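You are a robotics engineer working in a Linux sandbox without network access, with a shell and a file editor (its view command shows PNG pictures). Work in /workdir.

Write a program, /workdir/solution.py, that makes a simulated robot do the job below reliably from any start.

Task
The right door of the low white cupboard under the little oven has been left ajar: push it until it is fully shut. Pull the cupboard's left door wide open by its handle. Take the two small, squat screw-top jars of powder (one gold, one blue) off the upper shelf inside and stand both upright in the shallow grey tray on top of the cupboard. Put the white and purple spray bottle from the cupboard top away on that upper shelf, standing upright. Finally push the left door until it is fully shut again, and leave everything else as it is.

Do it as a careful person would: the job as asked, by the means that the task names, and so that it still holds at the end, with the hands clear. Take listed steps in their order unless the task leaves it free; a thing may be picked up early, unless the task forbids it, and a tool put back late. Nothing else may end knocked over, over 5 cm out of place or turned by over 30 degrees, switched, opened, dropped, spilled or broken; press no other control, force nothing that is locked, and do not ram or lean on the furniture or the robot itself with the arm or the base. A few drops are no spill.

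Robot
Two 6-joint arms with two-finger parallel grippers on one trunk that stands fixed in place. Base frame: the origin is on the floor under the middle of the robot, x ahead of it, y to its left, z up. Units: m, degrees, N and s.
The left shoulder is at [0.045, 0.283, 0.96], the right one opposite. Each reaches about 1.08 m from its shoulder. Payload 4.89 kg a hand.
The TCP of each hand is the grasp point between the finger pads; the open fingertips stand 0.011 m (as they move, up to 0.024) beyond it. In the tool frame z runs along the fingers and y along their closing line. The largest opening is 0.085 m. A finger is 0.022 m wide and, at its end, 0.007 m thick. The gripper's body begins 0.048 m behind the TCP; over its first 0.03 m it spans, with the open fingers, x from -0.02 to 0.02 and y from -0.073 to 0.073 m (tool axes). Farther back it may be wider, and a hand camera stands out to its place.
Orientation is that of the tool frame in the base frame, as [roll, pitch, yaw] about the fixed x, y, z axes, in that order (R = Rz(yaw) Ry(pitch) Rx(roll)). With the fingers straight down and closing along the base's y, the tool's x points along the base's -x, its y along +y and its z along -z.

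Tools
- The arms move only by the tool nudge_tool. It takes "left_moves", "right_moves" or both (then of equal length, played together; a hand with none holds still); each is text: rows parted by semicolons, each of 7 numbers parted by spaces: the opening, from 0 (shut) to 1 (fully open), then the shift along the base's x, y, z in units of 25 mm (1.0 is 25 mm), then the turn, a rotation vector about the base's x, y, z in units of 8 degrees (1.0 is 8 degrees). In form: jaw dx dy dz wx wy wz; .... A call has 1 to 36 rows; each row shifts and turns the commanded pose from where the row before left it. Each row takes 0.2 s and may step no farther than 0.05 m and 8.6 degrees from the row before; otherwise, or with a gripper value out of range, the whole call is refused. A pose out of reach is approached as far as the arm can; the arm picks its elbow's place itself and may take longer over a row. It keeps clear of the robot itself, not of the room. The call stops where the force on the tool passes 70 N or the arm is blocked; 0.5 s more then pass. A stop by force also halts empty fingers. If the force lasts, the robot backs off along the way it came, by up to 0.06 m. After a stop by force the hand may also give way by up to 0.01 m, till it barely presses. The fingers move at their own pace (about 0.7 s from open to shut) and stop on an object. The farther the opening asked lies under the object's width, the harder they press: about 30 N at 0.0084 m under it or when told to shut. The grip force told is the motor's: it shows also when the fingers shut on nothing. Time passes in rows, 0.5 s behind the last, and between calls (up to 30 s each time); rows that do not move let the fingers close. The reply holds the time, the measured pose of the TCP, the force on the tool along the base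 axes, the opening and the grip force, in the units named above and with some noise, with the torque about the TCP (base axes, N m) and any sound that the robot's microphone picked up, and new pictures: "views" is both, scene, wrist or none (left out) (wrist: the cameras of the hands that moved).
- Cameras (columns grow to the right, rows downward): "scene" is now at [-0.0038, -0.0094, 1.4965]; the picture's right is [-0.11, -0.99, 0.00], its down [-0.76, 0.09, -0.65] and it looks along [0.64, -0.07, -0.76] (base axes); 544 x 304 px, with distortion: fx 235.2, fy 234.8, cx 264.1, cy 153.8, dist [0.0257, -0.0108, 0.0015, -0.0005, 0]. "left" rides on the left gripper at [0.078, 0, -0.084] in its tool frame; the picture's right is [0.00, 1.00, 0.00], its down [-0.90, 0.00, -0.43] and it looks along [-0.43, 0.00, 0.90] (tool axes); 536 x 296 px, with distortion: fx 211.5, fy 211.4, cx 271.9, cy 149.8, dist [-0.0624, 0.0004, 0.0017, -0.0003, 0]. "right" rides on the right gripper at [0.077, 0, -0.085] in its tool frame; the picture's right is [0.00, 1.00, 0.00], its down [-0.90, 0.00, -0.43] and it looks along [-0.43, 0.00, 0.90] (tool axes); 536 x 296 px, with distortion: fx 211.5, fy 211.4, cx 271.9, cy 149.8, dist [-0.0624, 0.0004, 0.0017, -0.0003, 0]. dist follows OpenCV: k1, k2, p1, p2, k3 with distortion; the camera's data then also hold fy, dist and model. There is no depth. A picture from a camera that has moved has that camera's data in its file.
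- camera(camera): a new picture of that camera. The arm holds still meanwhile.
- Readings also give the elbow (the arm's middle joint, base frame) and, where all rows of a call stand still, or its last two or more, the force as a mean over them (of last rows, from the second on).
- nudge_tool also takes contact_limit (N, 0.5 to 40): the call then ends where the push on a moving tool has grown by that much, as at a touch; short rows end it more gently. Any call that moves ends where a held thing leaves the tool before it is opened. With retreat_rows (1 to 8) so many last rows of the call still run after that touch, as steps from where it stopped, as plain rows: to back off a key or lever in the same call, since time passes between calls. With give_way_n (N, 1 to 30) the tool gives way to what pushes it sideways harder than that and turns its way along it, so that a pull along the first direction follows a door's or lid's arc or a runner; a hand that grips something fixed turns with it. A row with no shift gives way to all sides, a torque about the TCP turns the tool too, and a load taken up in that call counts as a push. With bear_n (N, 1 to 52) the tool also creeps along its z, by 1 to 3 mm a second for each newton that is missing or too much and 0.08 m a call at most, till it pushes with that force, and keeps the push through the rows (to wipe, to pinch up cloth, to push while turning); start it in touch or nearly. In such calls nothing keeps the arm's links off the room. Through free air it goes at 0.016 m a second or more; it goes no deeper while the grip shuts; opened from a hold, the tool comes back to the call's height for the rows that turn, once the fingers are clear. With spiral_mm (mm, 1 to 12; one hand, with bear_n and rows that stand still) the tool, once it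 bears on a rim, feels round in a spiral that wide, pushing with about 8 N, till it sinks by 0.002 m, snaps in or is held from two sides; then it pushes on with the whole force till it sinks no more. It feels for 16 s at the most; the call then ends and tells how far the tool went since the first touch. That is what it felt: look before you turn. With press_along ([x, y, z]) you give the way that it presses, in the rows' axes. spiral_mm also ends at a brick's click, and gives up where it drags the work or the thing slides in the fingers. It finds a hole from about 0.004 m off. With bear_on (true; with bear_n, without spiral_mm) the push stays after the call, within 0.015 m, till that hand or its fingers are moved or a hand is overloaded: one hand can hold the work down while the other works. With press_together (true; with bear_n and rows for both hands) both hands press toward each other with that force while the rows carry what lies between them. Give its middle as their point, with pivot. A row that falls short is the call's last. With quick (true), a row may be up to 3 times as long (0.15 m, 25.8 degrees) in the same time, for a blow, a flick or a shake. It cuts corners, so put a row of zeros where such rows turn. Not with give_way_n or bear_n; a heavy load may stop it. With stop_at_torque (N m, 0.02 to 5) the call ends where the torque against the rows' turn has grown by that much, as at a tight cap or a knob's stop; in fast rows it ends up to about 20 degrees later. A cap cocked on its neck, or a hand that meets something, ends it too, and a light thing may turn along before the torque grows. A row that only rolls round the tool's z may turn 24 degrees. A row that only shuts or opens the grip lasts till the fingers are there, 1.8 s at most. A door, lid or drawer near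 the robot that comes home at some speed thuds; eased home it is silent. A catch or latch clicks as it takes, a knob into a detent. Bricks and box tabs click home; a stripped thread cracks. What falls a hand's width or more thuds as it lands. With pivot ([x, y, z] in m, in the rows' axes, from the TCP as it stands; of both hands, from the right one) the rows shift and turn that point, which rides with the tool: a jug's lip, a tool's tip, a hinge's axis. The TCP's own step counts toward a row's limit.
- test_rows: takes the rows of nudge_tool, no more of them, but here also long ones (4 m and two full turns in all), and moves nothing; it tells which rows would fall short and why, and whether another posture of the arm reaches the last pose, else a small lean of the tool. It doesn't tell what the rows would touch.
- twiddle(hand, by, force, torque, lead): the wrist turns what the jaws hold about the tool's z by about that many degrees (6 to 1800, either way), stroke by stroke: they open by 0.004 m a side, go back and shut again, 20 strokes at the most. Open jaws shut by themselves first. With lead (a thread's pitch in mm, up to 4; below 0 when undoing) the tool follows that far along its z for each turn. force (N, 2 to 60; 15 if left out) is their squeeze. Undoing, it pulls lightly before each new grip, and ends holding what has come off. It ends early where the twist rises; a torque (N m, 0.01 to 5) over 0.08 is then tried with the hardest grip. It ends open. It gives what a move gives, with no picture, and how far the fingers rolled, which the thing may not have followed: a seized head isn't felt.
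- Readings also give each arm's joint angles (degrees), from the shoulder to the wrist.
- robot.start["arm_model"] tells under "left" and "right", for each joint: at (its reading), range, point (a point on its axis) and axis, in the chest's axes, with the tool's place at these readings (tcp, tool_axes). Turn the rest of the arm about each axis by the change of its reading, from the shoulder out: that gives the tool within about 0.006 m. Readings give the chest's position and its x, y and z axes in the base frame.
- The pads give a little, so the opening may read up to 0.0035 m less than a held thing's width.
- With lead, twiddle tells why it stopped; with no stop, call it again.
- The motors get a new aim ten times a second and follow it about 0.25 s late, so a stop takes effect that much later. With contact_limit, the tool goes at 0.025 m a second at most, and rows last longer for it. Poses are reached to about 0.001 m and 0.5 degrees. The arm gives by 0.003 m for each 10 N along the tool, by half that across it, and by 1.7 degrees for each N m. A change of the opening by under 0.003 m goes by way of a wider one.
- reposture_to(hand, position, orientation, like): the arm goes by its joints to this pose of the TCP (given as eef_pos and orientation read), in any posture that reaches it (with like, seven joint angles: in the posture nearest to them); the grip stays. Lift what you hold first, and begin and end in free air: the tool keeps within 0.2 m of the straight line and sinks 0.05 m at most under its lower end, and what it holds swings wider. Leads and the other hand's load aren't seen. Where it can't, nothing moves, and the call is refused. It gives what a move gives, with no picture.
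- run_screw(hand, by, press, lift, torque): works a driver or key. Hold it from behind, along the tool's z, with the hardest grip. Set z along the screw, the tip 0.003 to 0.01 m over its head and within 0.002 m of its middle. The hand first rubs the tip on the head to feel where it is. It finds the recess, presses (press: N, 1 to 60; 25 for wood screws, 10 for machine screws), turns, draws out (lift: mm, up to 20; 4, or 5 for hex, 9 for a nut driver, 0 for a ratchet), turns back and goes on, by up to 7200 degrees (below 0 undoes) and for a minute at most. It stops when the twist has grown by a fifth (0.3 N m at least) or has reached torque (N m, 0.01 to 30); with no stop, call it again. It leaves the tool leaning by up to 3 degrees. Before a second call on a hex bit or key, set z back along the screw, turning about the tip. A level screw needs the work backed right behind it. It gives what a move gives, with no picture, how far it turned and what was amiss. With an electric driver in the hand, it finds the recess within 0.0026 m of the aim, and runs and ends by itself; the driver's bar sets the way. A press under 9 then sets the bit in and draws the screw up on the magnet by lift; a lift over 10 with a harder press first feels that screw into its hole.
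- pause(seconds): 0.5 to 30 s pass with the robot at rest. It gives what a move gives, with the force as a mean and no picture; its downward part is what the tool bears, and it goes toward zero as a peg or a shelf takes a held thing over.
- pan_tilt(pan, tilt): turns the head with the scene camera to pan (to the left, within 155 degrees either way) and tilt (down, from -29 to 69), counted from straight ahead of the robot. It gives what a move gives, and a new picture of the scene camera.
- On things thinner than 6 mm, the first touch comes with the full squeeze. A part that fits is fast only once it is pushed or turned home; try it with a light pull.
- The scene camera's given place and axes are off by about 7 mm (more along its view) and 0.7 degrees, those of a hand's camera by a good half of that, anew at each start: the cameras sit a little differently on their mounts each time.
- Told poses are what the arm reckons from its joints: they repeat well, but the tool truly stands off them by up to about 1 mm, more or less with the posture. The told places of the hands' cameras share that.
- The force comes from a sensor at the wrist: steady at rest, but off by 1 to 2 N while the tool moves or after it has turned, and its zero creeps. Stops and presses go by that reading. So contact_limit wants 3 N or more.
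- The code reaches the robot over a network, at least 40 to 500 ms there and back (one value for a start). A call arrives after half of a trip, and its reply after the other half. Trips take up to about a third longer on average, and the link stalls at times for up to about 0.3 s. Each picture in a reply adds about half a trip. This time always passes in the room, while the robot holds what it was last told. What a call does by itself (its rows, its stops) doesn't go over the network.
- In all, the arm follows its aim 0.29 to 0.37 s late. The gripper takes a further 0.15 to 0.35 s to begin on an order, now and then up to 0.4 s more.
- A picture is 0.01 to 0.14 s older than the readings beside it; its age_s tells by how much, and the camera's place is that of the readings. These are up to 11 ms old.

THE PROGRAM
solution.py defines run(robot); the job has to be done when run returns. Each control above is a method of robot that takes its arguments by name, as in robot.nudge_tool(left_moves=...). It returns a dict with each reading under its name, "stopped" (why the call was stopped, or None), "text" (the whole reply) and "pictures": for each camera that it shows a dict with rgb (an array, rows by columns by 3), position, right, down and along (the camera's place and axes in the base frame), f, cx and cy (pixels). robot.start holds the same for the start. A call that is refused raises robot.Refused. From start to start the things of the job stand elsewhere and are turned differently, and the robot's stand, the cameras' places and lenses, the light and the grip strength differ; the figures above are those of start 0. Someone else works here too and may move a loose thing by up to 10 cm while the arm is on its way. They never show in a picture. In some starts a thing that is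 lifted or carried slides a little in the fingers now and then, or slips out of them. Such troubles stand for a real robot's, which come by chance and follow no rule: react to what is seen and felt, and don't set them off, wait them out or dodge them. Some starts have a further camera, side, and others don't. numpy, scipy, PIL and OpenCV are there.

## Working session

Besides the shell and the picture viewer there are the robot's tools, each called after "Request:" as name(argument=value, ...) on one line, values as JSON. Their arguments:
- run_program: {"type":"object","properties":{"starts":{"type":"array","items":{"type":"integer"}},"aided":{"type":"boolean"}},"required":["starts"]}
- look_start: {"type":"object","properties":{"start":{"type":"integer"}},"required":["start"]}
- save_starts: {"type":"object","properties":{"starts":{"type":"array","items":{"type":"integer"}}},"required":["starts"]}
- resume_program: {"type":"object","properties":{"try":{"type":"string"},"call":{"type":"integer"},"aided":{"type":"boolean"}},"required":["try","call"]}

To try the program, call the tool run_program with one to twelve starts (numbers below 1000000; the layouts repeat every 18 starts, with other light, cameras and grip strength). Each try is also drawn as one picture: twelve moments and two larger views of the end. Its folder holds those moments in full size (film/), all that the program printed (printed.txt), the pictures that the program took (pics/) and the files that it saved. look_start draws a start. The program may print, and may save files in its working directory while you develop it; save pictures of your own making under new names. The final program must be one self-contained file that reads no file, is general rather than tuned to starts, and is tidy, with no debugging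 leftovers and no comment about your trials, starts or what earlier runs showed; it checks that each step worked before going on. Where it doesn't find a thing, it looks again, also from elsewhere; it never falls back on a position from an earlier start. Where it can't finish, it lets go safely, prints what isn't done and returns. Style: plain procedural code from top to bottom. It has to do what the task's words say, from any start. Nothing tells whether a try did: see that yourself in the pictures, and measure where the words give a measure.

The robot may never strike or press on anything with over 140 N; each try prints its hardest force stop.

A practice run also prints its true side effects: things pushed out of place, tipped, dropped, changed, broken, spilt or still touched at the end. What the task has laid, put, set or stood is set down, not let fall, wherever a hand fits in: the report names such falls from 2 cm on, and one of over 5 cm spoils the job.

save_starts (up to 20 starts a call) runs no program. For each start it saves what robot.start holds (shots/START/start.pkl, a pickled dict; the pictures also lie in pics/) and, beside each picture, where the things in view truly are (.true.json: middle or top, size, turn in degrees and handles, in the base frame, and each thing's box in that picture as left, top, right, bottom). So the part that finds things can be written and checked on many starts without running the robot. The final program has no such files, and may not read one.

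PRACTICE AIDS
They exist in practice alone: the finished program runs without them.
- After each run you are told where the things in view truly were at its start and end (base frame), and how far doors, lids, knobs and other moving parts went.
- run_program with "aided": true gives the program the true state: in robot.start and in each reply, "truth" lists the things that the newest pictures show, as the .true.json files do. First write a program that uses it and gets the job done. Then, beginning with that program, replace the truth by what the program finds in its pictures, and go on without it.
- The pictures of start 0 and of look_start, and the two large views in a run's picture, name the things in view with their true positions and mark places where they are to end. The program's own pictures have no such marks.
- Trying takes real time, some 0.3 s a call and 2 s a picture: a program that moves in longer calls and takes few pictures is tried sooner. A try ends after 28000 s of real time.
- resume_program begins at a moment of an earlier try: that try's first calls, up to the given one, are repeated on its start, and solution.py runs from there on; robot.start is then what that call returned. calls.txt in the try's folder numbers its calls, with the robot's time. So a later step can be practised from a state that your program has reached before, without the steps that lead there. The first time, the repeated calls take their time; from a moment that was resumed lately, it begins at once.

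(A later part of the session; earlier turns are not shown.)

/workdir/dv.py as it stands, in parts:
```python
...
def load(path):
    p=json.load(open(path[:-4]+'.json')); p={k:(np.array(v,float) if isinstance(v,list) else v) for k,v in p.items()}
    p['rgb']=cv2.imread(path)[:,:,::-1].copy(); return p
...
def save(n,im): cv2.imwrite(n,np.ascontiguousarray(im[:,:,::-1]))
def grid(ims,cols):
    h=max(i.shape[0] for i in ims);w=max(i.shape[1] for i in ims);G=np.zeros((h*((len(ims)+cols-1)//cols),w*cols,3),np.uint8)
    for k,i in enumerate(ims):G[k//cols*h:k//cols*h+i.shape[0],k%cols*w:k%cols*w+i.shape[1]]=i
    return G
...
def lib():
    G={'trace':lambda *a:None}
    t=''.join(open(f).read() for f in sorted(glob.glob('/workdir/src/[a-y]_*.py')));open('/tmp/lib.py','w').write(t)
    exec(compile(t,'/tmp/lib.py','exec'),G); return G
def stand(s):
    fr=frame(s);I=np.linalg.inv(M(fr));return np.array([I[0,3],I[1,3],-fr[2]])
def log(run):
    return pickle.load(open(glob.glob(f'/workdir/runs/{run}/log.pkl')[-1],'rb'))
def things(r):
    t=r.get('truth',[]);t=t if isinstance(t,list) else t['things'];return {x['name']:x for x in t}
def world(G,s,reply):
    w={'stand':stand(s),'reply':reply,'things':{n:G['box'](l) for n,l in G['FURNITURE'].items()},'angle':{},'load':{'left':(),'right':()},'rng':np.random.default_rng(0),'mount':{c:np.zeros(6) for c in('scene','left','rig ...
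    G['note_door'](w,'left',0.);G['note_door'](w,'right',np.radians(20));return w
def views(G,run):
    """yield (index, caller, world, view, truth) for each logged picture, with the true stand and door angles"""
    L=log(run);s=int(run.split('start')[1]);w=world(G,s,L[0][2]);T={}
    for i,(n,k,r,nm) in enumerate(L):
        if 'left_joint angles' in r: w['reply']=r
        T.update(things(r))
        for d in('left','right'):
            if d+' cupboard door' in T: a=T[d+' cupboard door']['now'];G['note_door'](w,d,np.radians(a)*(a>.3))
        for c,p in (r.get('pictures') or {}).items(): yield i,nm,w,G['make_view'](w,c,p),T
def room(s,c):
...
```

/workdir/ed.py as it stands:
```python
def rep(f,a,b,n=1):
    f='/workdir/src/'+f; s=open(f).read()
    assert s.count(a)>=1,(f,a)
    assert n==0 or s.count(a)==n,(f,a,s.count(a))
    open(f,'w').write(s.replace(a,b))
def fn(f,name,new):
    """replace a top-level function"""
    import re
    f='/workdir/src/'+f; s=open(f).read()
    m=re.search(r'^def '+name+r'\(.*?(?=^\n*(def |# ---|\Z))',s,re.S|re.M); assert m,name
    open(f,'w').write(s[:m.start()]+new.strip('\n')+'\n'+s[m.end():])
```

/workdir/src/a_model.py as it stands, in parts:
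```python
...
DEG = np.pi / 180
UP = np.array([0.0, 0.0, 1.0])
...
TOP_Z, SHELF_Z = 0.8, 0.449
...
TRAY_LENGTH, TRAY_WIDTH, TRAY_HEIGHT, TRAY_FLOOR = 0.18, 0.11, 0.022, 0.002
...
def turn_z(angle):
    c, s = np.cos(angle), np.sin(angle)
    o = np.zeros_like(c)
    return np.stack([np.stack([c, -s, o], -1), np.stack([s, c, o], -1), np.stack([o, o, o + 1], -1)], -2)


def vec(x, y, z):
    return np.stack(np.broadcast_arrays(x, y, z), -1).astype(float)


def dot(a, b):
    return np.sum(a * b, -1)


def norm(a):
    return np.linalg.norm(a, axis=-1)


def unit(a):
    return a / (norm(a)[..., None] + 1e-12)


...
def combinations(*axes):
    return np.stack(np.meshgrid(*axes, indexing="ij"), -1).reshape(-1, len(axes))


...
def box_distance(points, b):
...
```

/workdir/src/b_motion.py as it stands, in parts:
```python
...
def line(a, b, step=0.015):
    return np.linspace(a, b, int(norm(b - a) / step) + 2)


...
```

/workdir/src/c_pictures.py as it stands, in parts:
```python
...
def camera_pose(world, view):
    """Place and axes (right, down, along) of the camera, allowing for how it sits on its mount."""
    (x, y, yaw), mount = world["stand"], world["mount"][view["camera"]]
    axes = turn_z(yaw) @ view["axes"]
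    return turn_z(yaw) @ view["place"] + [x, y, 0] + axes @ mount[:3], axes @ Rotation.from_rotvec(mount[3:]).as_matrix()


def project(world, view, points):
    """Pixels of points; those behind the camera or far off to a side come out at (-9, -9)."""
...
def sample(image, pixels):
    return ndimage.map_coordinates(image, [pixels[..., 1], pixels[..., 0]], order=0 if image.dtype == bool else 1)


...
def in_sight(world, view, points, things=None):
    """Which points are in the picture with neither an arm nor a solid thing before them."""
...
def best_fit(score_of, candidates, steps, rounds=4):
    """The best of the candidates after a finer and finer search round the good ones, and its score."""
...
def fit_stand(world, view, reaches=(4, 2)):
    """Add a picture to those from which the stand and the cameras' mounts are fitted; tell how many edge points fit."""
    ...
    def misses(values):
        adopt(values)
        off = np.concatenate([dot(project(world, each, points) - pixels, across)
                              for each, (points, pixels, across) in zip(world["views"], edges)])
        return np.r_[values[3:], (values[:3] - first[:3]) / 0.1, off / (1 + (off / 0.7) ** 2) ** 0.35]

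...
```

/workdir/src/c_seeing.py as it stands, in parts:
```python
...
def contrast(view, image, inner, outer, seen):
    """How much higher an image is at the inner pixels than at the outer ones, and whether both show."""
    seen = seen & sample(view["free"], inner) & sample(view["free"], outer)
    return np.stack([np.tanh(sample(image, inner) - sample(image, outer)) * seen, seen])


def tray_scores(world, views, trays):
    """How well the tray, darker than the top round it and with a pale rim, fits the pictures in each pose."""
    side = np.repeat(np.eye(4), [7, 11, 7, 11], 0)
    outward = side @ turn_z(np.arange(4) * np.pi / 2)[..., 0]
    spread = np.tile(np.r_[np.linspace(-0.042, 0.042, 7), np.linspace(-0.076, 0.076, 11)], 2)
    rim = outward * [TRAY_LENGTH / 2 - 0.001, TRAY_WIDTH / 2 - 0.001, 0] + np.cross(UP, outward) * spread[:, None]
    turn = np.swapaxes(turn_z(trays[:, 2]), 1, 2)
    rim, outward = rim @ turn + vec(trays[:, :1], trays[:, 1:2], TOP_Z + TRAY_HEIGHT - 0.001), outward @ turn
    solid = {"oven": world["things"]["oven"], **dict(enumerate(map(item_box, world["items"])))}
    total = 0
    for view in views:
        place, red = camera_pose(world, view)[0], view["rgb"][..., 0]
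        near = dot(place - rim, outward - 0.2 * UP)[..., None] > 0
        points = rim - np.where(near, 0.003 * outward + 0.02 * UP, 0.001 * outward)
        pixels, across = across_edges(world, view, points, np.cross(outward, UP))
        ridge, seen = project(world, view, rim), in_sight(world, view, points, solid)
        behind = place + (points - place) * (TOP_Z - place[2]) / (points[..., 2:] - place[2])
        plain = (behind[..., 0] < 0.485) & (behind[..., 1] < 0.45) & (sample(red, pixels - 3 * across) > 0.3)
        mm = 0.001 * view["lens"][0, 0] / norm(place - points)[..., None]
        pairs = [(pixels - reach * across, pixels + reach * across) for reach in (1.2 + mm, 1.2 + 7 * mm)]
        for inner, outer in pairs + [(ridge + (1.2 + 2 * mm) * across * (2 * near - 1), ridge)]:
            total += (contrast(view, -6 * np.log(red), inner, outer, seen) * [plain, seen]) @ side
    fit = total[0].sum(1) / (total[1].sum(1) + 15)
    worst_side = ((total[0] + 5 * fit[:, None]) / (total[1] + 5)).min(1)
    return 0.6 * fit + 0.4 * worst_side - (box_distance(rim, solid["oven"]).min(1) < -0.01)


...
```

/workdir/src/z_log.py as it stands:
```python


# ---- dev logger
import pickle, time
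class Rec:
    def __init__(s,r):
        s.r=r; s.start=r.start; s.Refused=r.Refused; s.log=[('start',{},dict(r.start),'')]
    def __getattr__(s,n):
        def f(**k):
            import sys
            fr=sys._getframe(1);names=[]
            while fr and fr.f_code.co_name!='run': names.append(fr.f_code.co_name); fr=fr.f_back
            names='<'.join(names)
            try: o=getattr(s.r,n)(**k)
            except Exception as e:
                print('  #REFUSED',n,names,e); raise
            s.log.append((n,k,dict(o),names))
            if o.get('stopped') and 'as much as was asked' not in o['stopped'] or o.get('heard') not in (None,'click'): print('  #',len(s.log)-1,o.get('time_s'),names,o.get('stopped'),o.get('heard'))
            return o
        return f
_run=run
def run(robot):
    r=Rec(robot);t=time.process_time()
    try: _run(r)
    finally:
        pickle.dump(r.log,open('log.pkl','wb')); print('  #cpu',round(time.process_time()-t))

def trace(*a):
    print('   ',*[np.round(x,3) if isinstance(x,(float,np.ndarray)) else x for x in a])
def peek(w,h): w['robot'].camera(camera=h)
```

Request:
run_program(starts=[10,21,40,59], aided=true)

```text
start 10: the program ran to its end; ended at 989 s after 346 calls; force stops 0; side effects: none; picture: runs/010_start10/film.png
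truly, at the start (base frame, m): right cupboard door middle [0.773, -0.565, 0.441], turned to 20.0 degrees (shut 0.0, open 108.0); left cupboard door middle [0.851, -0.106, 0.441], turned to 0.0 degrees (shut 0.0, open 108.0); drying tray middle [1.04, -0.209, 0.811], turned -67.0 degrees; mould release spray middle [1.088, 0.006, 0.87], turned 35.0 degrees; top cupboard shelf top [1.099, -0.33, 0.449], turned -90.0 degrees; cordless glue gun middle [0.603, 0.345, 0.766], turned -70.0 degrees; glue gun trigger middle [0.61, 0.353, 0.766], turned to -0.0 degrees (shut 0.0, open 20.0)
truly, at the end (base frame, m): right cupboard door middle [0.851, -0.554, 0.441], turned to -0.0 degrees (shut 0.0, open 108.0); left cupboard door middle [0.618, 0.124, 0.441], turned to 93.8 degrees (shut 0.0, open 108.0); jar of gold mica middle [0.897, -0.17, 0.47], turned -90.0 degrees; drying tray middle [1.04, -0.209, 0.811], turned -67.0 degrees; jar of blue mica middle [0.929, -0.081, 0.821], turned -77.0 degrees; mould release spray middle [1.088, 0.006, 0.87], turned 35.0 degrees; top cupboard shelf top [1.099, -0.33, 0.449], turned -90.0 degrees
truly, parts that move: right cupboard door turns from 0 (shut) to 108 (open) degrees: 20 at the start, 0 to 20 on the way, -0 at the end; left cupboard door turns from 0 (shut) to 108 (open) degrees: 0 at the start, 0 to 93.8 on the way, 93.8 at the end; glue gun trigger turns from 0 (shut) to 20 (open) degrees: -0 at the start, -0 to -0 on the way, -0 at the end; clay oven door turns from 0 (shut) to 88 (open) degrees: -0 at the start, -0 to -0 on the way, -0 at the end; spray button slides from 0 (shut) to 7 (open) mm: -0 at the start, -0 to -0 on the way, -0 at the end; clay oven timer dial turns from 0 (shut) to 270 (open) degrees: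 0 at the start, 0 to 0 on the way, 0 at the end; clay oven temperature dial turns from 0 (shut) to 270 (open) degrees: 0 at the start, 0 to 0 on the way, 0 at the end; top steel cabinet drawer slides from 0 (shut) to 315 (open) mm: 0 at the start, 0 to 0 on the way, 0 at the end
211708
    tray [0.194 0.129 1.953] 0.27
    tray [0.193 0.128 1.996] 0.399
    take jar right 1 1 45.0 0.0 0.114
    jar right [0.088 0.25  0.8  ] 0.6428839
    tray [0.26  0.405 1.844] 0.34
    tray [0.21  0.169 0.491] 0.279
    tray [0.259 0.406 1.844] 0.336
    tray [0.209 0.174 0.513] 0.282
    tray [0.255 0.406 1.887] 0.331
    tray [0.206 0.164 0.425] 0.284
    tray [0.175 0.092 0.273] 0.348
    tray [0.21  0.168 0.48 ] 0.27
Trouble: the tray is not to be seen under the hand
    landed [ 0.    -0.    -0.003] [0.  0.2 0.5] True
    jar right [0.078 0.254 0.8  ] 0.6635314
    left door 94.0
    right door 0.0
    left door 93.75
    right door 0.0
    bottle scene [0.249 0.333 0.8  ] 0.39381224
    jar scene [0.025 0.45  0.8  ] 0.064673655
    bottle left [0.247 0.336 0.8  ] 0.5321341
    jar left [0.079 0.254 0.8  ] 0.64039856
    jar left [0.002 0.457 0.8  ] 0.3227362
    tray [0.193 0.128 1.974] 0.277
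    tray [0.194 0.129 1.996] 0.373
    take jar right 1 1 45.0 0.0 0.115
    jar right [0.078 0.254 0.8  ] 0.6403958
    tray [0.258 0.406 1.833] 0.334
    tray [0.211 0.168 0.491] 0.279
    tray [0.174 0.092 0.295] 0.355
    tray [0.204 0.161 0.404] 0.264
    tray [0.174 0.089 0.327] 0.345
    tray [0.21  0.169 0.502] 0.269
    tray [0.251 0.404 1.92 ] 0.326
    tray [0.211 0.17  0.502] 0.282
Trouble: the tray is not to be seen under the hand
    landed [-0.001  0.     0.   ] [ 0.5 -0.2  0.8] True
    jar right [0.089 0.249 0.8  ] 0.6584199
    left door 93.75
    right door 0.0
    left door 93.75
    right door 0.0
    bottle scene [0.248 0.334 0.8  ] 0.40937144
    jar scene [0.026 0.45  0.8  ] 0.061215296
    bottle left [0.246 0.337 0.8  ] 0.52715564
    jar left [0.09  0.249 0.8  ] 0.64450735
    jar left [-0.     0.456  0.8  ] 0.333402
    tray [0.194 0.129 1.974] 0.262
    tray [0.194 0.128 1.996] 0.407
    take jar right 1 1 45.0 0.0 0.114
    jar right [0.089 0.25  0.8  ] 0.64373153
    tray [0.254 0.407 1.898] 0.328
    tray [0.211 0.168 0.513] 0.279
    tray [0.255 0.404 1.865] 0.339
    tray [0.206 0.171 0.556] 0.273
    tray [0.175 0.088 0.349] 0.354
    tray [0.213 0.168 0.425] 0.272
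    tray [0.175 0.088 0.349] 0.365
    tray [0.21  0.168 0.513] 0.278
Trouble: the tray is not to be seen under the hand
    landed [-0.     0.     0.001] [-0.3 -0.1  0.9] True
    jar right [0.087 0.25  0.8  ] 0.65606654
    left door 94.0
    right door 0.0
Not done: stand both jars in the tray; put the bottle on the shelf; shut the left door
  #cpu 132

start 21: the program ran to its end; ended at 444 s after 128 calls; force stops 0; side effects: none; picture: runs/010_start21/film.png
truly, at the start (base frame, m): right cupboard door middle [0.724, -0.715, 0.441], turned to 20.0 degrees (shut 0.0, open 108.0); left cupboard door middle [0.801, -0.256, 0.441], turned to 0.0 degrees (shut 0.0, open 108.0); drying tray middle [1.112, -0.326, 0.811], turned -1.0 degrees; mould release spray middle [0.987, -0.066, 0.87], turned 45.0 degrees; top cupboard shelf top [1.049, -0.48, 0.449], turned -90.0 degrees; cordless glue gun middle [0.553, 0.195, 0.766], turned -70.0 degrees; glue gun trigger middle [0.56, 0.203, 0.766], turned to -0.0 degrees (shut 0.0, open 20.0); clay oven door middle [0.902, -0.651, 0.943], turned to -0.0 degrees (shut 0.0, open 88.0); spray button middle [0.987, -0.066, 0.954], slid to -0.0 (shut 0.0, open 0.007)
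truly, at the end (base frame, m): right cupboard door middle [0.801, -0.704, 0.441], turned to -0.0 degrees (shut 0.0, open 108.0); left cupboard door middle [0.801, -0.256, 0.441], turned to -0.0 degrees (shut 0.0, open 108.0); drying tray middle [1.112, -0.326, 0.811], turned -1.0 degrees; jar of blue mica middle [1.055, -0.325, 0.825], turned -90.0 degrees; mould release spray middle [0.917, -0.261, 0.519], turned 33.0 degrees
truly, parts that move: right cupboard door turns from 0 (shut) to 108 (open) degrees: 20 at the start, 0 to 20 on the way, -0 at the end; left cupboard door turns from 0 (shut) to 108 (open) degrees: 0 at the start, 0 to 94.4 on the way, -0 at the end; glue gun trigger turns from 0 (shut) to 20 (open) degrees: -0 at the start, -0 to -0 on the way, -0 at the end; clay oven door turns from 0 (shut) to 88 (open) degrees: -0 at the start, -0 to -0 on the way, -0 at the end; spray button slides from 0 (shut) to 7 (open) mm: -0 at the start, -0 to -0 on the way, -0 at the end; clay oven timer dial turns from 0 (shut) to 270 (open) degrees: 0 at the start, 0 to 0 on the way, 0 at the end; clay oven temperature dial turns from 0 (shut) to 270 (open) degrees: 0 at the start, 0 to 0 on the way, 0 at the end; top steel cabinet drawer slides from 0 (shut) to 315 (open) mm: 0 at the start, 0 to 0 on the way, 0 at the end
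    left door 0.0
    right door 21.0
    stand [-0.794  0.48   0.001]
    stand [-0.793  0.481  0.001]
    stand [-0.793  0.481  0.001]
    stand [-0.793  0.479  0.002]
    left door 0.0
    right door 0.0
    left door 0.0
    right door 0.0
    bottle left [0.196 0.414 0.8  ] 0.5317042
    tray [ 0.315  0.156 -0.011] 0.473
    left door 94.5
    right door 0.0
    left door 94.5
    right door 0.0
    bottle left [0.196 0.414 0.8  ] 0.53388596
    jar left [0.092 0.457 0.8  ] 0.16349106
    tray [ 0.318  0.156 -0.022] 0.45
    jar right [0.085 0.122 0.449] 0.6526924
    jar right [0.086 0.221 0.449] 0.6520981
    take jar right 1 1 39.0 0.0 0.081
    jar right [0.089 0.123 0.449] 0.5767587
    tray [0.32  0.158 3.098] 0.603
    landed [0.    0.    0.003] [1.399 0.503 0.7  ] True
    jar right [0.322 0.154 0.802] 0.5850047
    left door 94.5
    right door 0.0
    bottle scene [0.191 0.415 0.8  ] 0.4358328
    jar scene [0.084 0.22  0.449] 0.6036594
    jar scene [0.324 0.152 0.802] 0.57388794
    take jar right 1 1 54.0 0.0 0.095
    jar right [0.088 0.222 0.449] 0.542822
    tray [0.318 0.152 0.044] 0.543
    landed [ 0.001 -0.     0.002] [0.699 0.401 0.8  ] True
    jar right [0.265 0.156 0.802] 0.46176124
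    left door 94.5
    right door 0.0
    bottle scene [0.191 0.415 0.8  ] 0.4306987
    jar scene [0.33  0.153 0.802] 0.433712
    jar scene [0.257 0.151 0.802] 0.31679893
    left door 94.5
    right door 0.0
    bottle scene [0.192 0.415 0.8  ] 0.4383584
    jar scene [0.33  0.153 0.802] 0.4456904
    jar scene [0.257 0.151 0.802] 0.30001548
    take bottle right -1 1 12.0 0.0 0.129
    bottle right [0.193 0.415 0.8  ] 0.5481378
    landed [ 0.  0. -0.] [-0.301  0.299  0.2  ] True
    bottle right [0.124 0.22  0.449] 0.5672644
    left door 94.5
    right door 0.0
    jar scene [0.33  0.153 0.802] 0.43114442
    jar scene [0.257 0.151 0.802] 0.3092392
    bottle scene [0.123 0.219 0.449] 0.35814062
    left door 0.0
    right door 0.0
Done.
  #cpu 39

start 40: the program ran to its end; ended at 437 s after 128 calls; force stops 0; side effects: none; picture: runs/010_start40/film.png
truly, at the start (base frame, m): right cupboard door middle [0.724, -0.115, 0.441], turned to 20.0 degrees (shut 0.0, open 108.0); left cupboard door middle [0.801, 0.344, 0.441], turned to 0.0 degrees (shut 0.0, open 108.0); drying tray middle [0.927, 0.237, 0.811], turned -48.0 degrees; mould release spray middle [0.973, 0.448, 0.87], turned 160.0 degrees; top cupboard shelf top [1.049, 0.12, 0.449], turned -90.0 degrees; spray button middle [0.973, 0.448, 0.954], slid to -0.0 (shut 0.0, open 0.007); cordless glue gun middle [0.553, 0.795, 0.766], turned -70.0 degrees; glue gun trigger middle [0.56, 0.803, 0.766], turned to -0.0 degrees (shut 0.0, open 20.0)
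truly, at the end (base frame, m): right cupboard door middle [0.801, -0.104, 0.441], turned to -0.0 degrees (shut 0.0, open 108.0); left cupboard door middle [0.801, 0.344, 0.441], turned to -0.0 degrees (shut 0.0, open 108.0); jar of gold mica middle [0.911, 0.254, 0.825], turned -96.0 degrees; drying tray middle [0.927, 0.237, 0.811], turned -48.0 degrees; mould release spray middle [0.918, 0.341, 0.519], turned 159.0 degrees; top cupboard shelf top [1.049, 0.12, 0.449], turned -90.0 degrees
truly, parts that move: right cupboard door turns from 0 (shut) to 108 (open) degrees: 20 at the start, 0 to 20 on the way, -0 at the end; left cupboard door turns from 0 (shut) to 108 (open) degrees: 0 at the start, 0 to 94 on the way, -0 at the end; spray button slides from 0 (shut) to 7 (open) mm: -0 at the start, -0 to -0 on the way, -0 at the end; glue gun trigger turns from 0 (shut) to 20 (open) degrees: -0 at the start, -0 to -0 on the way, -0 at the end; clay oven door turns from 0 (shut) to 88 (open) degrees: -0 at the start, -0 to -0 on the way, -0 at the end; clay oven timer dial turns from 0 (shut) to 270 (open) degrees: 0 at the start, 0 to 0 on the way, 0 at the end; clay oven temperature dial turns from 0 (shut) to 270 (open) degrees: 0 at the start, 0 to 0 on the way, 0 at the end; top steel cabinet drawer slides from 0 (shut) to 315 (open) mm: 0 at the start, 0 to 0 on the way, 0 at the end
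    left door 0.0
    right door 21.25
    stand [-0.792 -0.119  0.003]
    stand [-0.793 -0.119  0.   ]
    stand [-0.792 -0.121  0.003]
    stand [-0.791 -0.122  0.003]
    left door 0.0
    right door 0.0
    left door 0.0
    right door 0.0
    bottle left [0.181 0.328 0.8  ] 0.53736264
    tray [0.098 0.344 0.011] 0.183
    tray [0.133 0.119 2.302] 0.475
    left door 93.5
    right door 0.0
    left door 93.5
    right door 0.0
    bottle left [0.181 0.328 0.8  ] 0.5269768
    jar left [0.258 0.344 0.8  ] 0.29401845
    tray [0.196 0.176 2.236] 0.168
    jar left [0.087 0.323 0.449] 0.6498335
    jar left [0.086 0.223 0.449] 0.636037
    tray [0.133 0.118 2.302] 0.461
    take jar left 1 1 54.0 0.0 0.115
    jar left [0.088 0.224 0.449] 0.52056414
    tray [0.13  0.12  2.302] 0.593
    landed [ 0.    -0.001  0.002] [-0.602  0.498  1.5  ] True
    jar left [0.12  0.133 0.802] 0.5843062
    left door 93.5
    right door 0.0
    bottle scene [0.178 0.33  0.8  ] 0.3912249
    jar scene [0.085 0.324 0.449] 0.6309687
    jar scene [0.119 0.136 0.802] 0.6115234
    take jar left 1 -1 54.0 0.0 0.093
    jar left [0.085 0.324 0.449] 0.632669
    tray [0.147 0.104 2.323] 0.562
    tray [0.131 0.12  2.323] 0.419
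    tray [0.126 0.127 2.323] 0.47
    landed [-0.    -0.     0.008] [ 0.802 -0.497  0.7  ] True
    jar left [0.165 0.078 0.802] 0.48816794
    left door 93.5
    right door 0.0
    bottle scene [0.178 0.33  0.8  ] 0.40402275
    jar scene [0.119 0.136 0.802] 0.60315806
    jar scene [0.165 0.085 0.802] 0.58221865
    left door 93.5
    right door 0.0
    bottle scene [0.178 0.33  0.8  ] 0.40598416
    jar scene [0.119 0.136 0.802] 0.6005133
    jar scene [0.165 0.085 0.802] 0.5895891
    take bottle left -1 1 12.0 0.0 0.129
    bottle left [0.179 0.328 0.8  ] 0.5293864
    landed [ 0.001 -0.001  0.037] [ 0.  -0.1 -0.1] True
    bottle left [0.126 0.22  0.449] 0.544155
    left door 93.5
    right door 0.0
    jar scene [0.12  0.136 0.802] 0.6072111
    jar scene [0.165 0.085 0.802] 0.59170276
    bottle scene [0.124 0.22  0.449] 0.3354998
    left door 0.0
    right door 0.0
Done.
  #cpu 52

start 59: the program ran to its end; ended at 443 s after 129 calls; force stops 0; side effects: none; picture: runs/010_start59/film.png
truly, at the start (base frame, m): right cupboard door middle [0.624, -0.115, 0.441], turned to 20.0 degrees (shut 0.0, open 108.0); left cupboard door middle [0.701, 0.344, 0.441], turned to 0.0 degrees (shut 0.0, open 108.0); drying tray middle [0.969, 0.361, 0.811], turned -106.0 degrees; mould release spray middle [0.913, 0.517, 0.87], turned 104.0 degrees; top cupboard shelf top [0.949, 0.12, 0.449], turned -90.0 degrees; clay oven door middle [0.802, -0.051, 0.943], turned to -0.0 degrees (shut 0.0, open 88.0); clay oven temperature dial middle [0.788, -0.271, 0.992], turned to 0.0 degrees (shut 0.0, open 270.0); clay oven timer dial middle [0.788, -0.271, 0.894], turned to 0.0 degrees (shut 0.0, open 270.0); cordless glue gun middle [0.453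, 0.795, 0.766], turned -70.0 degrees; glue gun trigger middle [0.46, 0.803, 0.766], turned to -0.0 degrees (shut 0.0, open 20.0)
truly, at the end (base frame, m): right cupboard door middle [0.701, -0.104, 0.441], turned to -0.0 degrees (shut 0.0, open 108.0); left cupboard door middle [0.701, 0.344, 0.441], turned to -0.0 degrees (shut 0.0, open 108.0); jar of gold mica middle [0.978, 0.392, 0.825], turned -84.0 degrees; drying tray middle [0.969, 0.361, 0.811], turned -106.0 degrees; jar of blue mica middle [0.959, 0.327, 0.825], turned -90.0 degrees; mould release spray middle [0.812, 0.338, 0.519], turned 91.0 degrees; top cupboard shelf top [0.949, 0.12, 0.449], turned -90.0 degrees
truly, parts that move: right cupboard door turns from 0 (shut) to 108 (open) degrees: 20 at the start, 0 to 20 on the way, -0 at the end; left cupboard door turns from 0 (shut) to 108 (open) degrees: 0 at the start, 0 to 94.1 on the way, -0 at the end; clay oven door turns from 0 (shut) to 88 (open) degrees: -0 at the start, -0 to -0 on the way, -0 at the end; clay oven temperature dial turns from 0 (shut) to 270 (open) degrees: 0 at the start, 0 to 0 on the way, 0 at the end; clay oven timer dial turns from 0 (shut) to 270 (open) degrees: 0 at the start, 0 to 0 on the way, 0 at the end; glue gun trigger turns from 0 (shut) to 20 (open) degrees: -0 at the start, -0 to -0 on the way, -0 at the end; spray button slides from 0 (shut) to 7 (open) mm: -0 at the start, -0 to -0 on the way, -0 at the end; top steel cabinet drawer slides from 0 (shut) to 315 (open) mm: 0 at the start, 0 to 0 on the way, 0 at the end
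    left door 0.0
    right door 20.5
    stand [-0.694 -0.123  0.005]
    stand [-0.691 -0.121  0.003]
    stand [-0.691 -0.12   0.001]
    stand [-0.691 -0.114 -0.005]
    left door 0.0
    right door 0.0
    left door 0.0
    right door 0.0
    bottle left [0.226 0.397 0.8  ] 0.53332496
    tray [0.276 0.24  1.287] 0.437
    left door 93.5
    right door 0.0
    left door 93.5
    right door 0.0
    bottle left [0.226 0.397 0.8  ] 0.5471902
    jar left [0.094 0.459 0.8  ] 0.17804281
    tray [0.275 0.24  1.298] 0.466
    jar left [0.058 0.259 0.449] 0.6319322
    jar left [0.058 0.16  0.449] 0.5556828
    take jar left 1 1 54.0 0.0 0.116
    jar left [0.06  0.161 0.449] 0.5083488
    tray [0.292 0.237 1.276] 0.615
    tray [0.278 0.24  1.287] 0.641
    tray [0.291 0.238 1.276] 0.594
    tray [0.278 0.24  1.265] 0.609
    tray [0.287 0.239 1.265] 0.606
    landed [ 0.    -0.     0.002] [-0.799  0.104  0.6  ] True
    jar left [0.291 0.271 0.802] 0.5743676
    left door 93.5
    right door 0.0
    bottle scene [0.22  0.396 0.8  ] 0.41614684
    jar scene [0.055 0.26  0.449] 0.62576216
    jar scene [0.289 0.271 0.802] 0.56917894
    take jar left 1 1 45.0 0.0 0.115
    jar left [0.061 0.261 0.449] 0.5058506
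    tray [0.28  0.242 1.287] 0.561
    landed [ 0.001 -0.     0.003] [1.0e-03 2.0e-01 1.5e+00] True
    jar left [0.272 0.207 0.802] 0.5695466
    left door 93.5
    right door 0.0
    bottle scene [0.22  0.395 0.8  ] 0.37856457
    jar scene [0.289 0.271 0.802] 0.56473345
    jar scene [0.27  0.206 0.802] 0.5721513
    left door 93.5
    right door 0.0
    bottle scene [0.219 0.395 0.8  ] 0.42173547
    jar scene [0.289 0.271 0.802] 0.55998534
    jar scene [0.269 0.206 0.802] 0.5748836
    take bottle left -1 1 12.0 0.0 0.129
    bottle left [0.228 0.397 0.8  ] 0.55450326
    landed [-0. -0.  0.] [ 0.499 -0.203  0.2  ] True
    bottle left [0.124 0.216 0.449] 0.483114
    left door 93.5
    right door 0.0
    jar scene [0.289 0.271 0.802] 0.56373745
    jar scene [0.269 0.206 0.802] 0.58066034
    bottle scene [0.119 0.217 0.449] 0.3012833
    left door 0.0
    right door 0.0
Done.
  #cpu 52
```

```bash
cd /workdir && python3 - <<'E'
s=open('src/z_log.py').read()
s=s.replace("""    print('   ',*[np.round(x,3) if isinstance(x,(float,np.ndarray)) else x for x in a])""","""    print(len(REC[0].log)-1,*[np.round(np.array(x,float),3) if isinstance(x,(float,np.floating,np.ndarray)) else x for x in a],file=open('trace.txt','a'))""").replace("r=Rec(robot);","r=Rec(robot);REC[:]=[r];").replace("_run=run","_run=run;REC=[]")
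open('src/z_log.py','w').write(s)
E
cat > pv.py <<'E'
"""pv.py cols scale run:i,j,k ...  -> v/a.png ; pv.py run -> list pictures"""
from dv import *
import sys
if len(sys.argv)==2:
    print(' '.join(f"{i}{list(r['pictures'])[0][0]}:{[x for x in nm.split('<') if x not in('look','turn_head','head_look','peek')][0][:7]}" for i,(n,k,r,nm) in enumerate(log(sys.argv[1])) if r.get('pictures')));sys.exit()
ims=[]
for a in sys.argv[3:]:
    run,ii=a.split(':');L=log(run)
    for i in ii.split(','):
        for p in L[int(i)][2]['pictures'].values():
            im=cv2.resize(p['rgb'],None,fx=float(sys.argv[2]),fy=float(sys.argv[2]),interpolation=cv2.INTER_AREA);cv2.putText(im,run.split('start')[1]+':'+i,(4,16),0,.5,(255,255,0),2);ims.append(im)
save('v/a.png',grid(ims,int(sys.argv[1])))
E
python3 pv.py 010_start40; python3 pv.py 010_start10 | cut -c1-500; python3 pv.py 010_start59 | cut -c150-400; sed -n 10,45p runs/010_start10/printed.txt | tr -s ' \n' ' '
```

```text
0s: 3s:find_cu 4s:find_cu 5s:overvie 7l:close_l 9l:close_l 12r:close_l 14r:close_l 21s:overvie 22s:overvie 24l:close_l 27l:close_l 30l:close_l 46s:overvie 47s:overvie 50l:close_l 53l:close_l 55l:close_l 58l:take 61l:take 63l:take 65l:hover_o 66l:set_dow 71l:set_dow 73s:overvie 77l:take 80l:take 82l:take 85l:hover_o 87s:hover_o 88l:hover_o 90l:hover_o 91l:set_dow 96l:set_dow 98s:overvie 99s:overvie 104l:take 107l:take 109l:take 111l:set_dow 115l:set_dow 119s:overvie 128s:overvie
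0s: 3s:find_cu 4s:find_cu 5s:overvie 7l:close_l 9l:close_l 12r:close_l 15r:close_l 22s:overvie 23s:overvie 25l:close_l 27l:close_l 31r:close_l 47s:overvie 48s:overvie 50l:close_l 55r:close_l 58r:close_l 62r:take 65r:take 67r:take 69r:hover_o 71s:hover_o 72r:hover_o 74r:hover_o 76s:hover_o 77r:hover_o 79r:hover_o 81s:hover_o 82r:hover_o 84r:hover_o 86s:hover_o 87r:hover_o 90r:set_dow 95r:set_dow 97s:overvie 98s:overvie 100l:close_l 104r:close_l 108r:close_l 112r:take 115r:take 117r:take 119r:hove
ose_l 51l:close_l 54l:take 57l:take 59l:take 61l:hover_o 63s:hover_o 64l:hover_o 66l:hover_o 68s:hover_o 69l:hover_o 71l:hover_o 72l:set_dow 77l:set_dow 79s:overvie 82l:take 85l:take 87l:take 89l:hover_o 90l:set_dow 95l:set_dow 97s:overvie 98s:overvie
 right door 0.0 bottle left [0.247 0.337 0.8 ] 0.52441037 tray [0.194 0.129 1.974] 0.294 tray [0.193 0.128 1.996] 0.4 left door 93.75 right door 0.0 left door 93.75 right door 0.0 bottle left [0.247 0.337 0.8 ] 0.529804 jar left [0. 0.455 0.8 ] 0.34008646 jar left [0.353 0.373 0.8 ] 0.28506717 tray [0.194 0.13 1.92 ] 0.268 jar right [0.052 0.26 0.449] 0.6629194 tray [0.195 0.124 1.974] 0.352 take jar right 1 1 45.0 0.0 0.11 jar right [0.055 0.26 0.449] 0.5727069 tray [0.262 0.405 1.822] 0.356 tray [0.215 0.169 0.425] 0.285 tray [0.178 0.08 0.371] 0.38 tray [0.215 0.168 0.393] 0.278 tray [0.175 0.083 0.425] 0.355 tray [0.211 0.169 0.491] 0.282 tray [0.262 0.405 1.811] 0.347 tray [0.214 0.169 0.458] 0.295 Trouble: the tray is not to be seen under the hand landed [0. 0. 0.001] [0.7 0.1 0.6] True jar right [0.089 0.249 0.8 ] 0.66550726 left door 93.75 right door 0.0 left door 94.0 right door 0.0 bottle scene [0.249 0.333 0.8 ] 0.41163146 jar scene [0.025 0.45 0.8 ] 0.04997731 bottle left [0.246 0.337 0.8 ] 0.5267209 jar left [0.09 0.249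 0.8 ] 0.64061505 jar left [0.001 0.456 0.8 ] 0.32835805 
```

```bash
cd /workdir && python3 pv.py 3 0.9 010_start40:107,109,111,80,91,85 010_start10:50,69,72 010_start59:61,64,71
```

```text
(no output)
```

View /workdir/v/a.png

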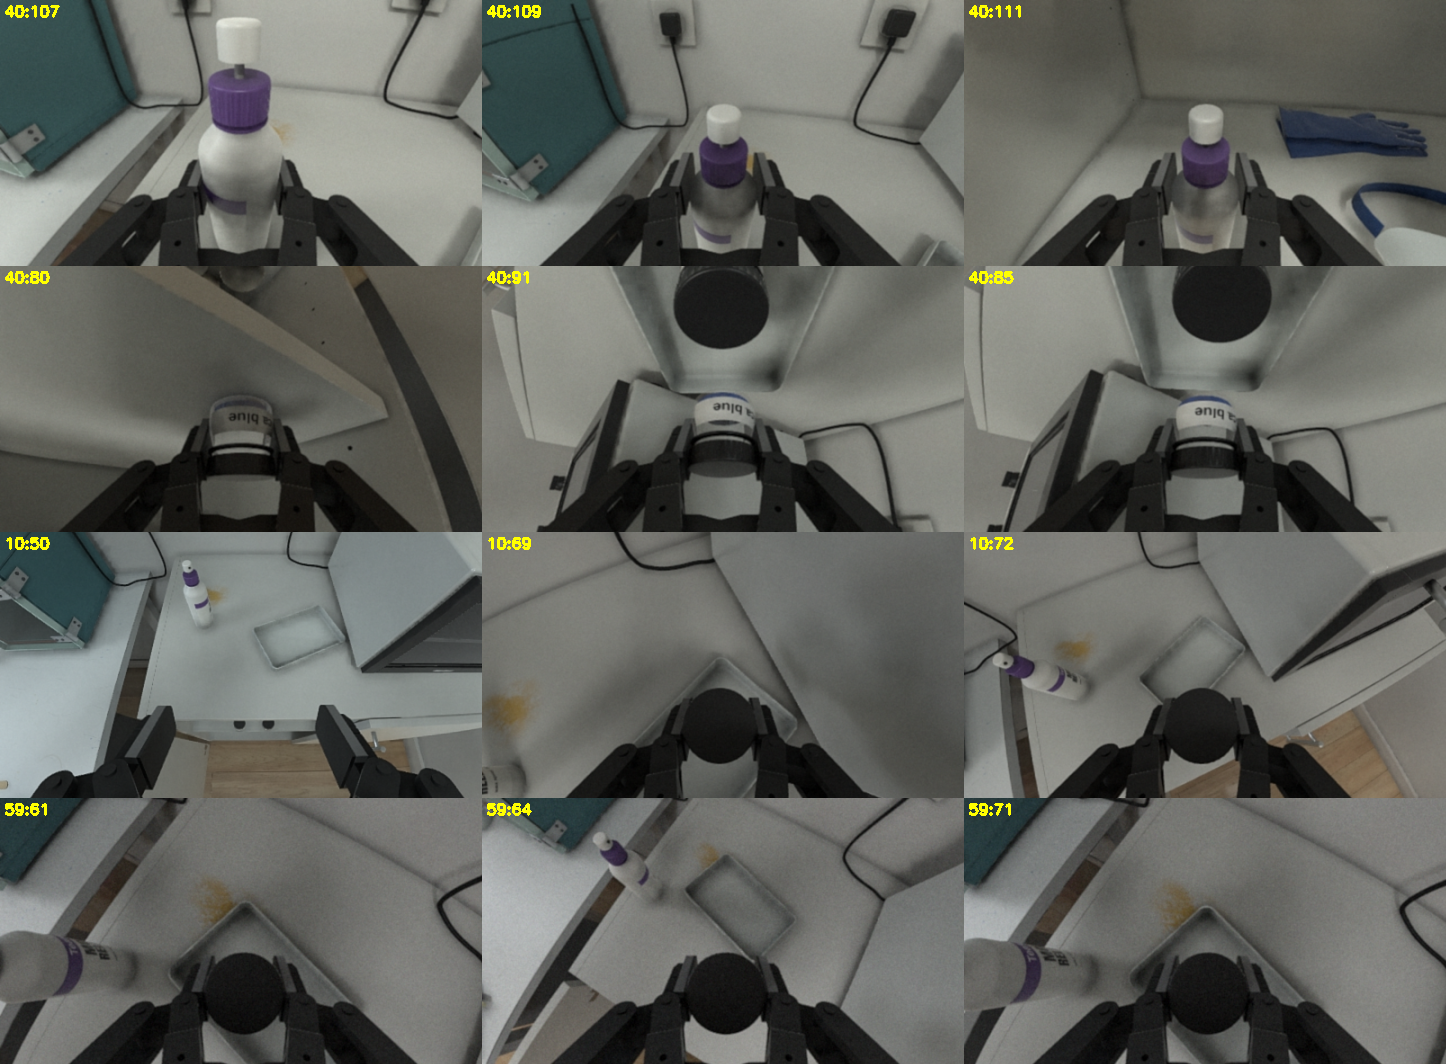

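```bash
cd /workdir && python3 - <<'E'
from ed import *
rep('c_pictures.py','off / (1 + (off / 0.7) ** 2) ** 0.35]','0.5 * off / (1 + (off / 0.7) ** 2) ** 0.35]')
E
mkdir -p cache; cat > mk.py <<'E'
"""cache views + fitted world + truth items for runs"""
from dv import *
import dv,sys,os
G=lib();globals().update(G)
for run in sys.argv[1:]:
    s=int(run.split('start')[1]);st=dv.stand(s);out=[];errs=[];L=log(run);held=None
    for i,nm,w,v,T in views(G,run):
        if i==0: continue
        if i>135: break
        R=lambda c:turn_z(w['stand'][2])@c+[w['stand'][0],w['stand'][1],0]
        if i<24 and (v['camera']=='scene' or i<17):
            fit_stand(w,v,(10,5,2));errs.append(((R(turn_z(-st[2])@[-st[0],.2-st[1],0])-[0,.2,0])*1e3)[:2].round().astype(int))
        out.append([i,nm,dict(v,rgb=v['rgb'].astype(np.float16),rays=None),dict(T),dict(w['things']),dict(w['angle']),{k:x for k,x in w['reply'].items() if k not in('pictures','text','truth')},set(things(L[i][2]))])
    pickle.dump((w['stand'],w['mount'],out),open(f'cache/{run}.pkl','wb'));print(run,*errs,'yaw',round((w['stand'][2]-st[2])/DEG,2))
E
cat >> dv.py <<'E'
NAMES={'mould release spray':'bottle','jar of gold mica':'jar','jar of blue mica':'jar'}
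def cached(G,pat='*'):
    """yield (id, caller, world with true items/tray, view)"""
    for f in sorted(glob.glob(f'/workdir/cache/{pat}.pkl')):
        st,mount,out=pickle.load(open(f,'rb'));R=lambda c:G['turn_z'](st[2])@c+[st[0],st[1],0]
        for i,nm,v,T,th,ang,rep,now in out:
            w={'stand':st,'mount':mount,'things':th,'angle':ang,'reply':rep,'load':{'left':(),'right':()},'T':T,'R':R}
            w['items']=[{'kind':k,'axis':G['UP'],'foot':np.r_[R(T[n]['centre'])[:2],T[n]['foot_top_z'][0]],'now':n in now} for n,k in NAMES.items() if n in T]
            t=T['drying tray'];w['tray']=np.r_[R(t['centre'])[:2],np.radians(t['yaw'])+st[2]]
            yield f"{f.split('/')[-1][:-4]}:{i}",nm,w,dict(v,rgb=v['rgb'].astype(np.float32))
E
(python3 mk.py 005_start1 004_start2 005_start12 005_start16 005_start3 & python3 mk.py 010_start{10,21,40,59}; wait)
cat > t9.py <<'E'
from dv import *
import dv,time,sys
from collections import defaultdict
G=lib();globals().update(G)
# profiles across the tray's wall
far=[(12,21),(6,21),(3,21),(1,21),(-1,21),(-2,16),(-3,9),(-5,3),(-9,2),(-15,2),(-25,2)]
near=[(15,0),(6,0),(1,0),(-4,1),(-3,7),(-1.5,15),(-1,21),(-3,21),(-5,21),(-9,21),(-16,21)]
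S=defaultdict(list)
for id_,nm,w,v in cached(G):
    place=camera_pose(w,v)[0]
    if v['camera']=='scene' or place[2]<.88 or 'take<' in nm or nm.endswith('take'): continue
    side = np.repeat(np.eye(4), [7, 11, 7, 11], 0);out = side @ turn_z(np.arange(4) * np.pi / 2)[..., 0]
    spread = np.tile(np.r_[np.linspace(-0.042, 0.042, 7), np.linspace(-0.076, 0.076, 11)], 2)
    rim = out * [.09,.055, 0] + np.cross(UP, out) * spread[:, None];t=w['tray'];rim=rim@turn_z(t[2]).T+[t[0],t[1],.8];out=out@turn_z(t[2]).T
    ok=in_sight(w,v,rim+.02*UP,dict(enumerate(map(item_box,w['items']))))&in_sight(w,v,rim+.015*out,{})&in_sight(w,v,rim-.025*out,{});c=dot(unit(place-rim),out)
    for n,pr,m in(('far',far,ok&(c<-.2)),('near',near,ok&(c>.35))):
        if m.sum()<4: continue
        P=rim[m][:,None]+np.array(pr)[:,:1]*1e-3*out[m][:,None]+np.array(pr)[:,1:]*1e-3*UP;U=project(w,v,P);l=np.log(v['rgb'])
        for k,im in(('lum',l[...,1]),('tint',(l[...,1]+l[...,2])/2-l[...,0])):
            a=np.median(sample(im,U)-sample(im,U)[:,:1],0);S[k,n,id_.split(':')[0][9:]].append(a)
for k in sorted(S): print(*k,(np.mean(S[k],0)*100).round().astype(int))
E
python3 t9.py
```

```text
005_start1 [-9  6] [-3  1] [-3  0] [-3  0] yaw 0.11
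004_start2 [-5 -1] [-2 -1] [-2 -1] yaw 0.0
005_start12 [2 0] [0 0] [ 0 -1] [ 0 -1] yaw 0.31
005_start16 [ 1 -1] [-1 -2] [-1 -2] [-1 -2] yaw 0.26
005_start3 [-7 -1] [-3  1] [-2  0] [-4  0] yaw 0.24
010_start10 [-5  5] [0 3] [1 3] [1 1] [1 1] [1 1] [1 1] [1 1] [1 1] yaw -0.05
010_start21 [-6 -2] [-7 -1] [-6  0] [-2  0] [-1  1] [-1  0] [-1  0] yaw 0.14
010_start40 [-9  7] [-5  6] [-4  5] [1 3] [-1  1] [-1  1] [0 0] [0 0] [0 0] yaw 0.14
010_start59 [-2 -8] [ 1 -4] [ 0 -4] [-1  1] [0 1] [0 1] [2 2] [2 2] [2 2] yaw -0.24
lum far 1 [  0  -4  -8  -8  -6 -18 -30 -30 -24 -15  -9]
lum far 10 [  0  -3  -6  -8  -7  -8 -17 -18 -17  -7  -9]
lum far 12 [  0  -4  -9 -10  -8 -24 -37 -39 -35 -26 -24]
lum far 16 [  0  -6 -13 -11 -10 -26 -37 -31 -44 -48 -55]
lum far 2 [  0  -2  -3  -4  -6 -13 -21 -15 -13  -6   0]
lum far 21 [  0  -4  -8  -8  -7 -17 -24 -18 -16 -12  -9]
lum far 3 [  0  -2  -3  -4  -8 -13 -11  -6  -5  -3   0]
lum far 40 [  0  -4  -7  -7  -5 -17 -27 -30 -27 -14  -5]
lum far 59 [  0  -8 -13  -9  -4 -16 -29 -32 -24 -16 -10]
lum near 1 [  0 -11 -19 -35 -31 -18  -7  -7  -7  -7  -3]
lum near 10 [  0 -11 -18 -24 -20 -11  -9 -12 -12 -10  -4]
lum near 16 [  0  -7 -12 -21 -16  -3   3   0  -4  -3   2]
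lum near 2 [  0  -7 -12 -14 -10  -3   0  -5  -8  -5   1]
lum near 21 [  0  -8 -13 -26 -24 -13  -6  -6  -9 -10  -8]
lum near 3 [  0  -8 -11 -25 -34 -23  -9  -5  -5  -7  -7]
lum near 40 [  0  -9 -15 -21 -18 -11  -6 -10 -14 -15  -9]
lum near 59 [  0  -8 -14 -19 -15  -7  -4  -6  -7  -6  -2]
tint far 1 [0 0 0 0 1 1 1 2 2 2 2]
tint far 10 [0 0 0 1 1 2 2 2 2 2 2]
tint far 12 [0 0 0 1 1 2 2 2 1 1 1]
tint far 16 [0 0 0 1 2 2 2 2 2 1 1]
tint far 2 [0 0 0 1 1 2 2 2 2 2 2]
tint far 21 [0 0 0 1 2 2 2 2 2 2 2]
tint far 3 [0 0 1 1 2 2 2 2 2 1 2]
tint far 40 [0 0 0 1 2 2 2 2 2 2 2]
tint far 59 [ 0 -1 -1  0  2  3  3  3  3  3  2]
tint near 1 [0 0 0 0 0 0 1 1 1 1 1]
tint near 10 [0 0 0 1 1 1 1 2 2 2 2]
tint near 16 [0 0 0 1 1 2 2 2 2 2 2]
tint near 2 [0 0 0 2 2 2 2 2 2 1 2]
tint near 21 [0 0 0 0 1 1 1 2 2 2 2]
tint near 3 [0 0 0 0 0 1 1 1 1 1 2]
tint near 40 [0 0 0 1 2 2 2 2 2 2 2]
tint near 59 [0 0 0 1 2 2 2 2 2 2 2]
```

```bash
cd /workdir && python3 - <<'E'
from ed import *
fn('c_seeing.py','tray_scores','''
def tray_scores(world, views, trays):
    """How well the tray fits the pictures in each pose: its walls darken from a pale rim down to their foot."""
    side = np.repeat(np.eye(4), [7, 11, 7, 11], 0)
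    outward = side @ turn_z(np.arange(4) * np.pi / 2)[..., 0]
    spread = np.tile(np.r_[np.linspace(-0.04, 0.04, 7), np.linspace(-0.075, 0.075, 11)], 2)
    wall = outward * [TRAY_LENGTH / 2, TRAY_WIDTH / 2, 0] + np.cross(UP, outward) * spread[:, None]
    turn = np.swapaxes(turn_z(trays[:, 2]), 1, 2)
    wall, outward = wall @ turn + vec(trays[:, :1], trays[:, 1:2], TOP_Z), outward @ turn
    solid = {"oven": world["things"]["oven"], **dict(enumerate(map(item_box, world["items"])))}
    total = 0
    for view in views:
        place, shade = camera_pose(world, view)[0], -6 * np.log(view["rgb"].mean(2))
        facing = np.sign(dot(place - wall, outward - 0.15 * UP))[..., None]
        ground, foot, upper, rim, beyond = (
            project(world, view, wall + 0.001 * ((out + toward * facing) * outward + z * UP))
            for out, toward, z in [(-4, 16, 1), (-4, 1.5, 4), (-2, 2.5, 13), (-1, 0, 21), (-1, -8, 21)])
        seen = in_sight(world, view, wall + 0.01 * UP, solid)
        plain = (wall[..., 0] < 0.48) & (wall[..., 1] < 0.44) & (sample(shade, foot) < 7)
        for darker, paler in [(foot, ground), (foot, rim), (upper, rim), (foot, beyond)]:
            total += (contrast(view, shade, darker, paler, seen) * [plain, seen]) @ side
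    fit = total[0].sum(1) / (total[1].sum(1) + 20)
    worst_side = ((total[0] + 6 * fit[:, None]) / (total[1] + 6)).min(1)
    return 0.6 * fit + 0.4 * worst_side - (box_distance(wall + 0.1 * UP, solid["oven"]).min(1) < -0.01)
''')
E
cat > t9.py <<'E'
from dv import *
import dv,time,sys
G=lib();globals().update(G)
steps = (0.012, 0.012, 10 * DEG)
poses = combinations(np.arange(0.04, 0.45, steps[0]), np.arange(0.04, 0.44, steps[1]), np.arange(0, np.pi, steps[2]))
last=None
for id_,nm,w,v in cached(G,sys.argv[1]):
    if v['camera']=='scene' or camera_pose(w,v)[0][2]<.86: continue
    jar=any(i['kind']=='jar' and i['foot'][2]>.82 for i in w['items'])
    if not('close_look' in nm and 'find_cup' not in nm and in_sight(w,v,np.r_[w['tray'][:2],.82][None])[0] or jar and 'peek' not in nm): continue
    tr=w['tray'];f=lambda x:tray_scores(w,[v],x)
    p,a=best_fit(f,tr[None],(.03,.03,.15));q,b=best_fit(f,poses[(norm(poses[:,:2]-p[:2])>.03)|(abs(np.sin(poses[:,2]-p[2]))>.5)],steps)
    r,i=id_.split(':')
    if r!=last: print('\n',r[9:],end=' ');last=r
    print(f"|{i}{'j'*jar} {norm(p[:2]-tr[:2])*1e3:.0f} {a*100:.0f}/{b*100:.0f}"+'!'*int(a<b+.05),end='')
E
time (python3 t9.py '00*' > /tmp/a & python3 t9.py '01*' > /tmp/b; wait); cat /tmp/a /tmp/b
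```

```text
 2 |6 2 47/24
 1 |6 13 50/27|10 3 33/14|71j 2 67/49|90j 6 60/42
 12 |6 10 58/22|10 12 52/24
 16 |6 4 47/26|10 2 48/23
 3 |6 3 41/16|10 12 40/20
 10 |25 7 35/15|31 8 47/21|50 8 36/15|58 9 49/21|69j 10 32/39!|72j 4 34/30!|74j 11 30/39!|77j 3 38/29|79j 11 33/39!|82j 2 38/29|84j 10 34/38!|87j 4 34/30!|100 7 32/19|108 8 48/20|119j 4 35/39!|122j 3 38/29|124j 6 36/39!|127j 3 38/27|129j 6 35/40!|132j 3 38/29|134j 6 35/39!
 21 |27 7 40/19|47 8 35/16|65j 0 57/48
 40 |24 0 36/17|30 5 49/24|50 0 35/19|55 0 48/26|85j 7 50/42|88j 2 40/39!|90j 22 54/46
 59 |24 2 39/20|48 2 44/19|61j 14 69/65!|64j 2 63/40|66j 12 64/63!|69j 2 62/30|71j 11 62/63!|89j 0 53/43
real	0m40.038s
user	0m54.743s
sys	0m2.741s
```

```bash
cd /workdir && cat > t8.py <<'E'
from dv import *
import dv,time,sys
G=lib();globals().update(G)
ims=[]
for id_,nm,w,v in cached(G):
    if id_[9:] not in sys.argv[1:]: continue
    tr=w['tray'];f=lambda x:tray_scores(w,[v],x);p,a=best_fit(f,tr[None],(.03,.03,.15));U=[]
    for q in (p,tr):
        K=np.array([[1,1,0],[1,-1,0],[-1,-1,0],[-1,1,0],[1,1,0]])*[.089,.054,0]@turn_z(q[2]).T+[q[0],q[1],.821]
        U.append(project(w,v,np.vstack([line(a,b,.015) for a,b in zip(K,K[1:])])))
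    A=np.clip(np.vstack(U),0,[536,296]);n=380;m=(A.max(0)+A.min(0))/2;sc=n/(1.25*(A.max(0)-A.min(0)).max())
    g=v['rgb']/np.median(sample(v['rgb'][...,1],A)[sample(v['free'],A)]);im=cv2.warpAffine(np.clip((g-.55)*380,0,255).astype(np.uint8),np.c_[np.eye(2)*sc,n/2-m*sc],(n,n),flags=cv2.INTER_CUBIC)
    for u,c in zip(U,((255,0,0),(0,200,0))):
        for x in u: cv2.circle(im,tuple(np.round((x-m)*sc+n/2).astype(int)),1,c,-1)
    ims.append(im)
save('v/a.png',grid(ims,4))
E
python3 t8.py 1:6 12:10 59:61 10:58
```

```text
(no output)
```

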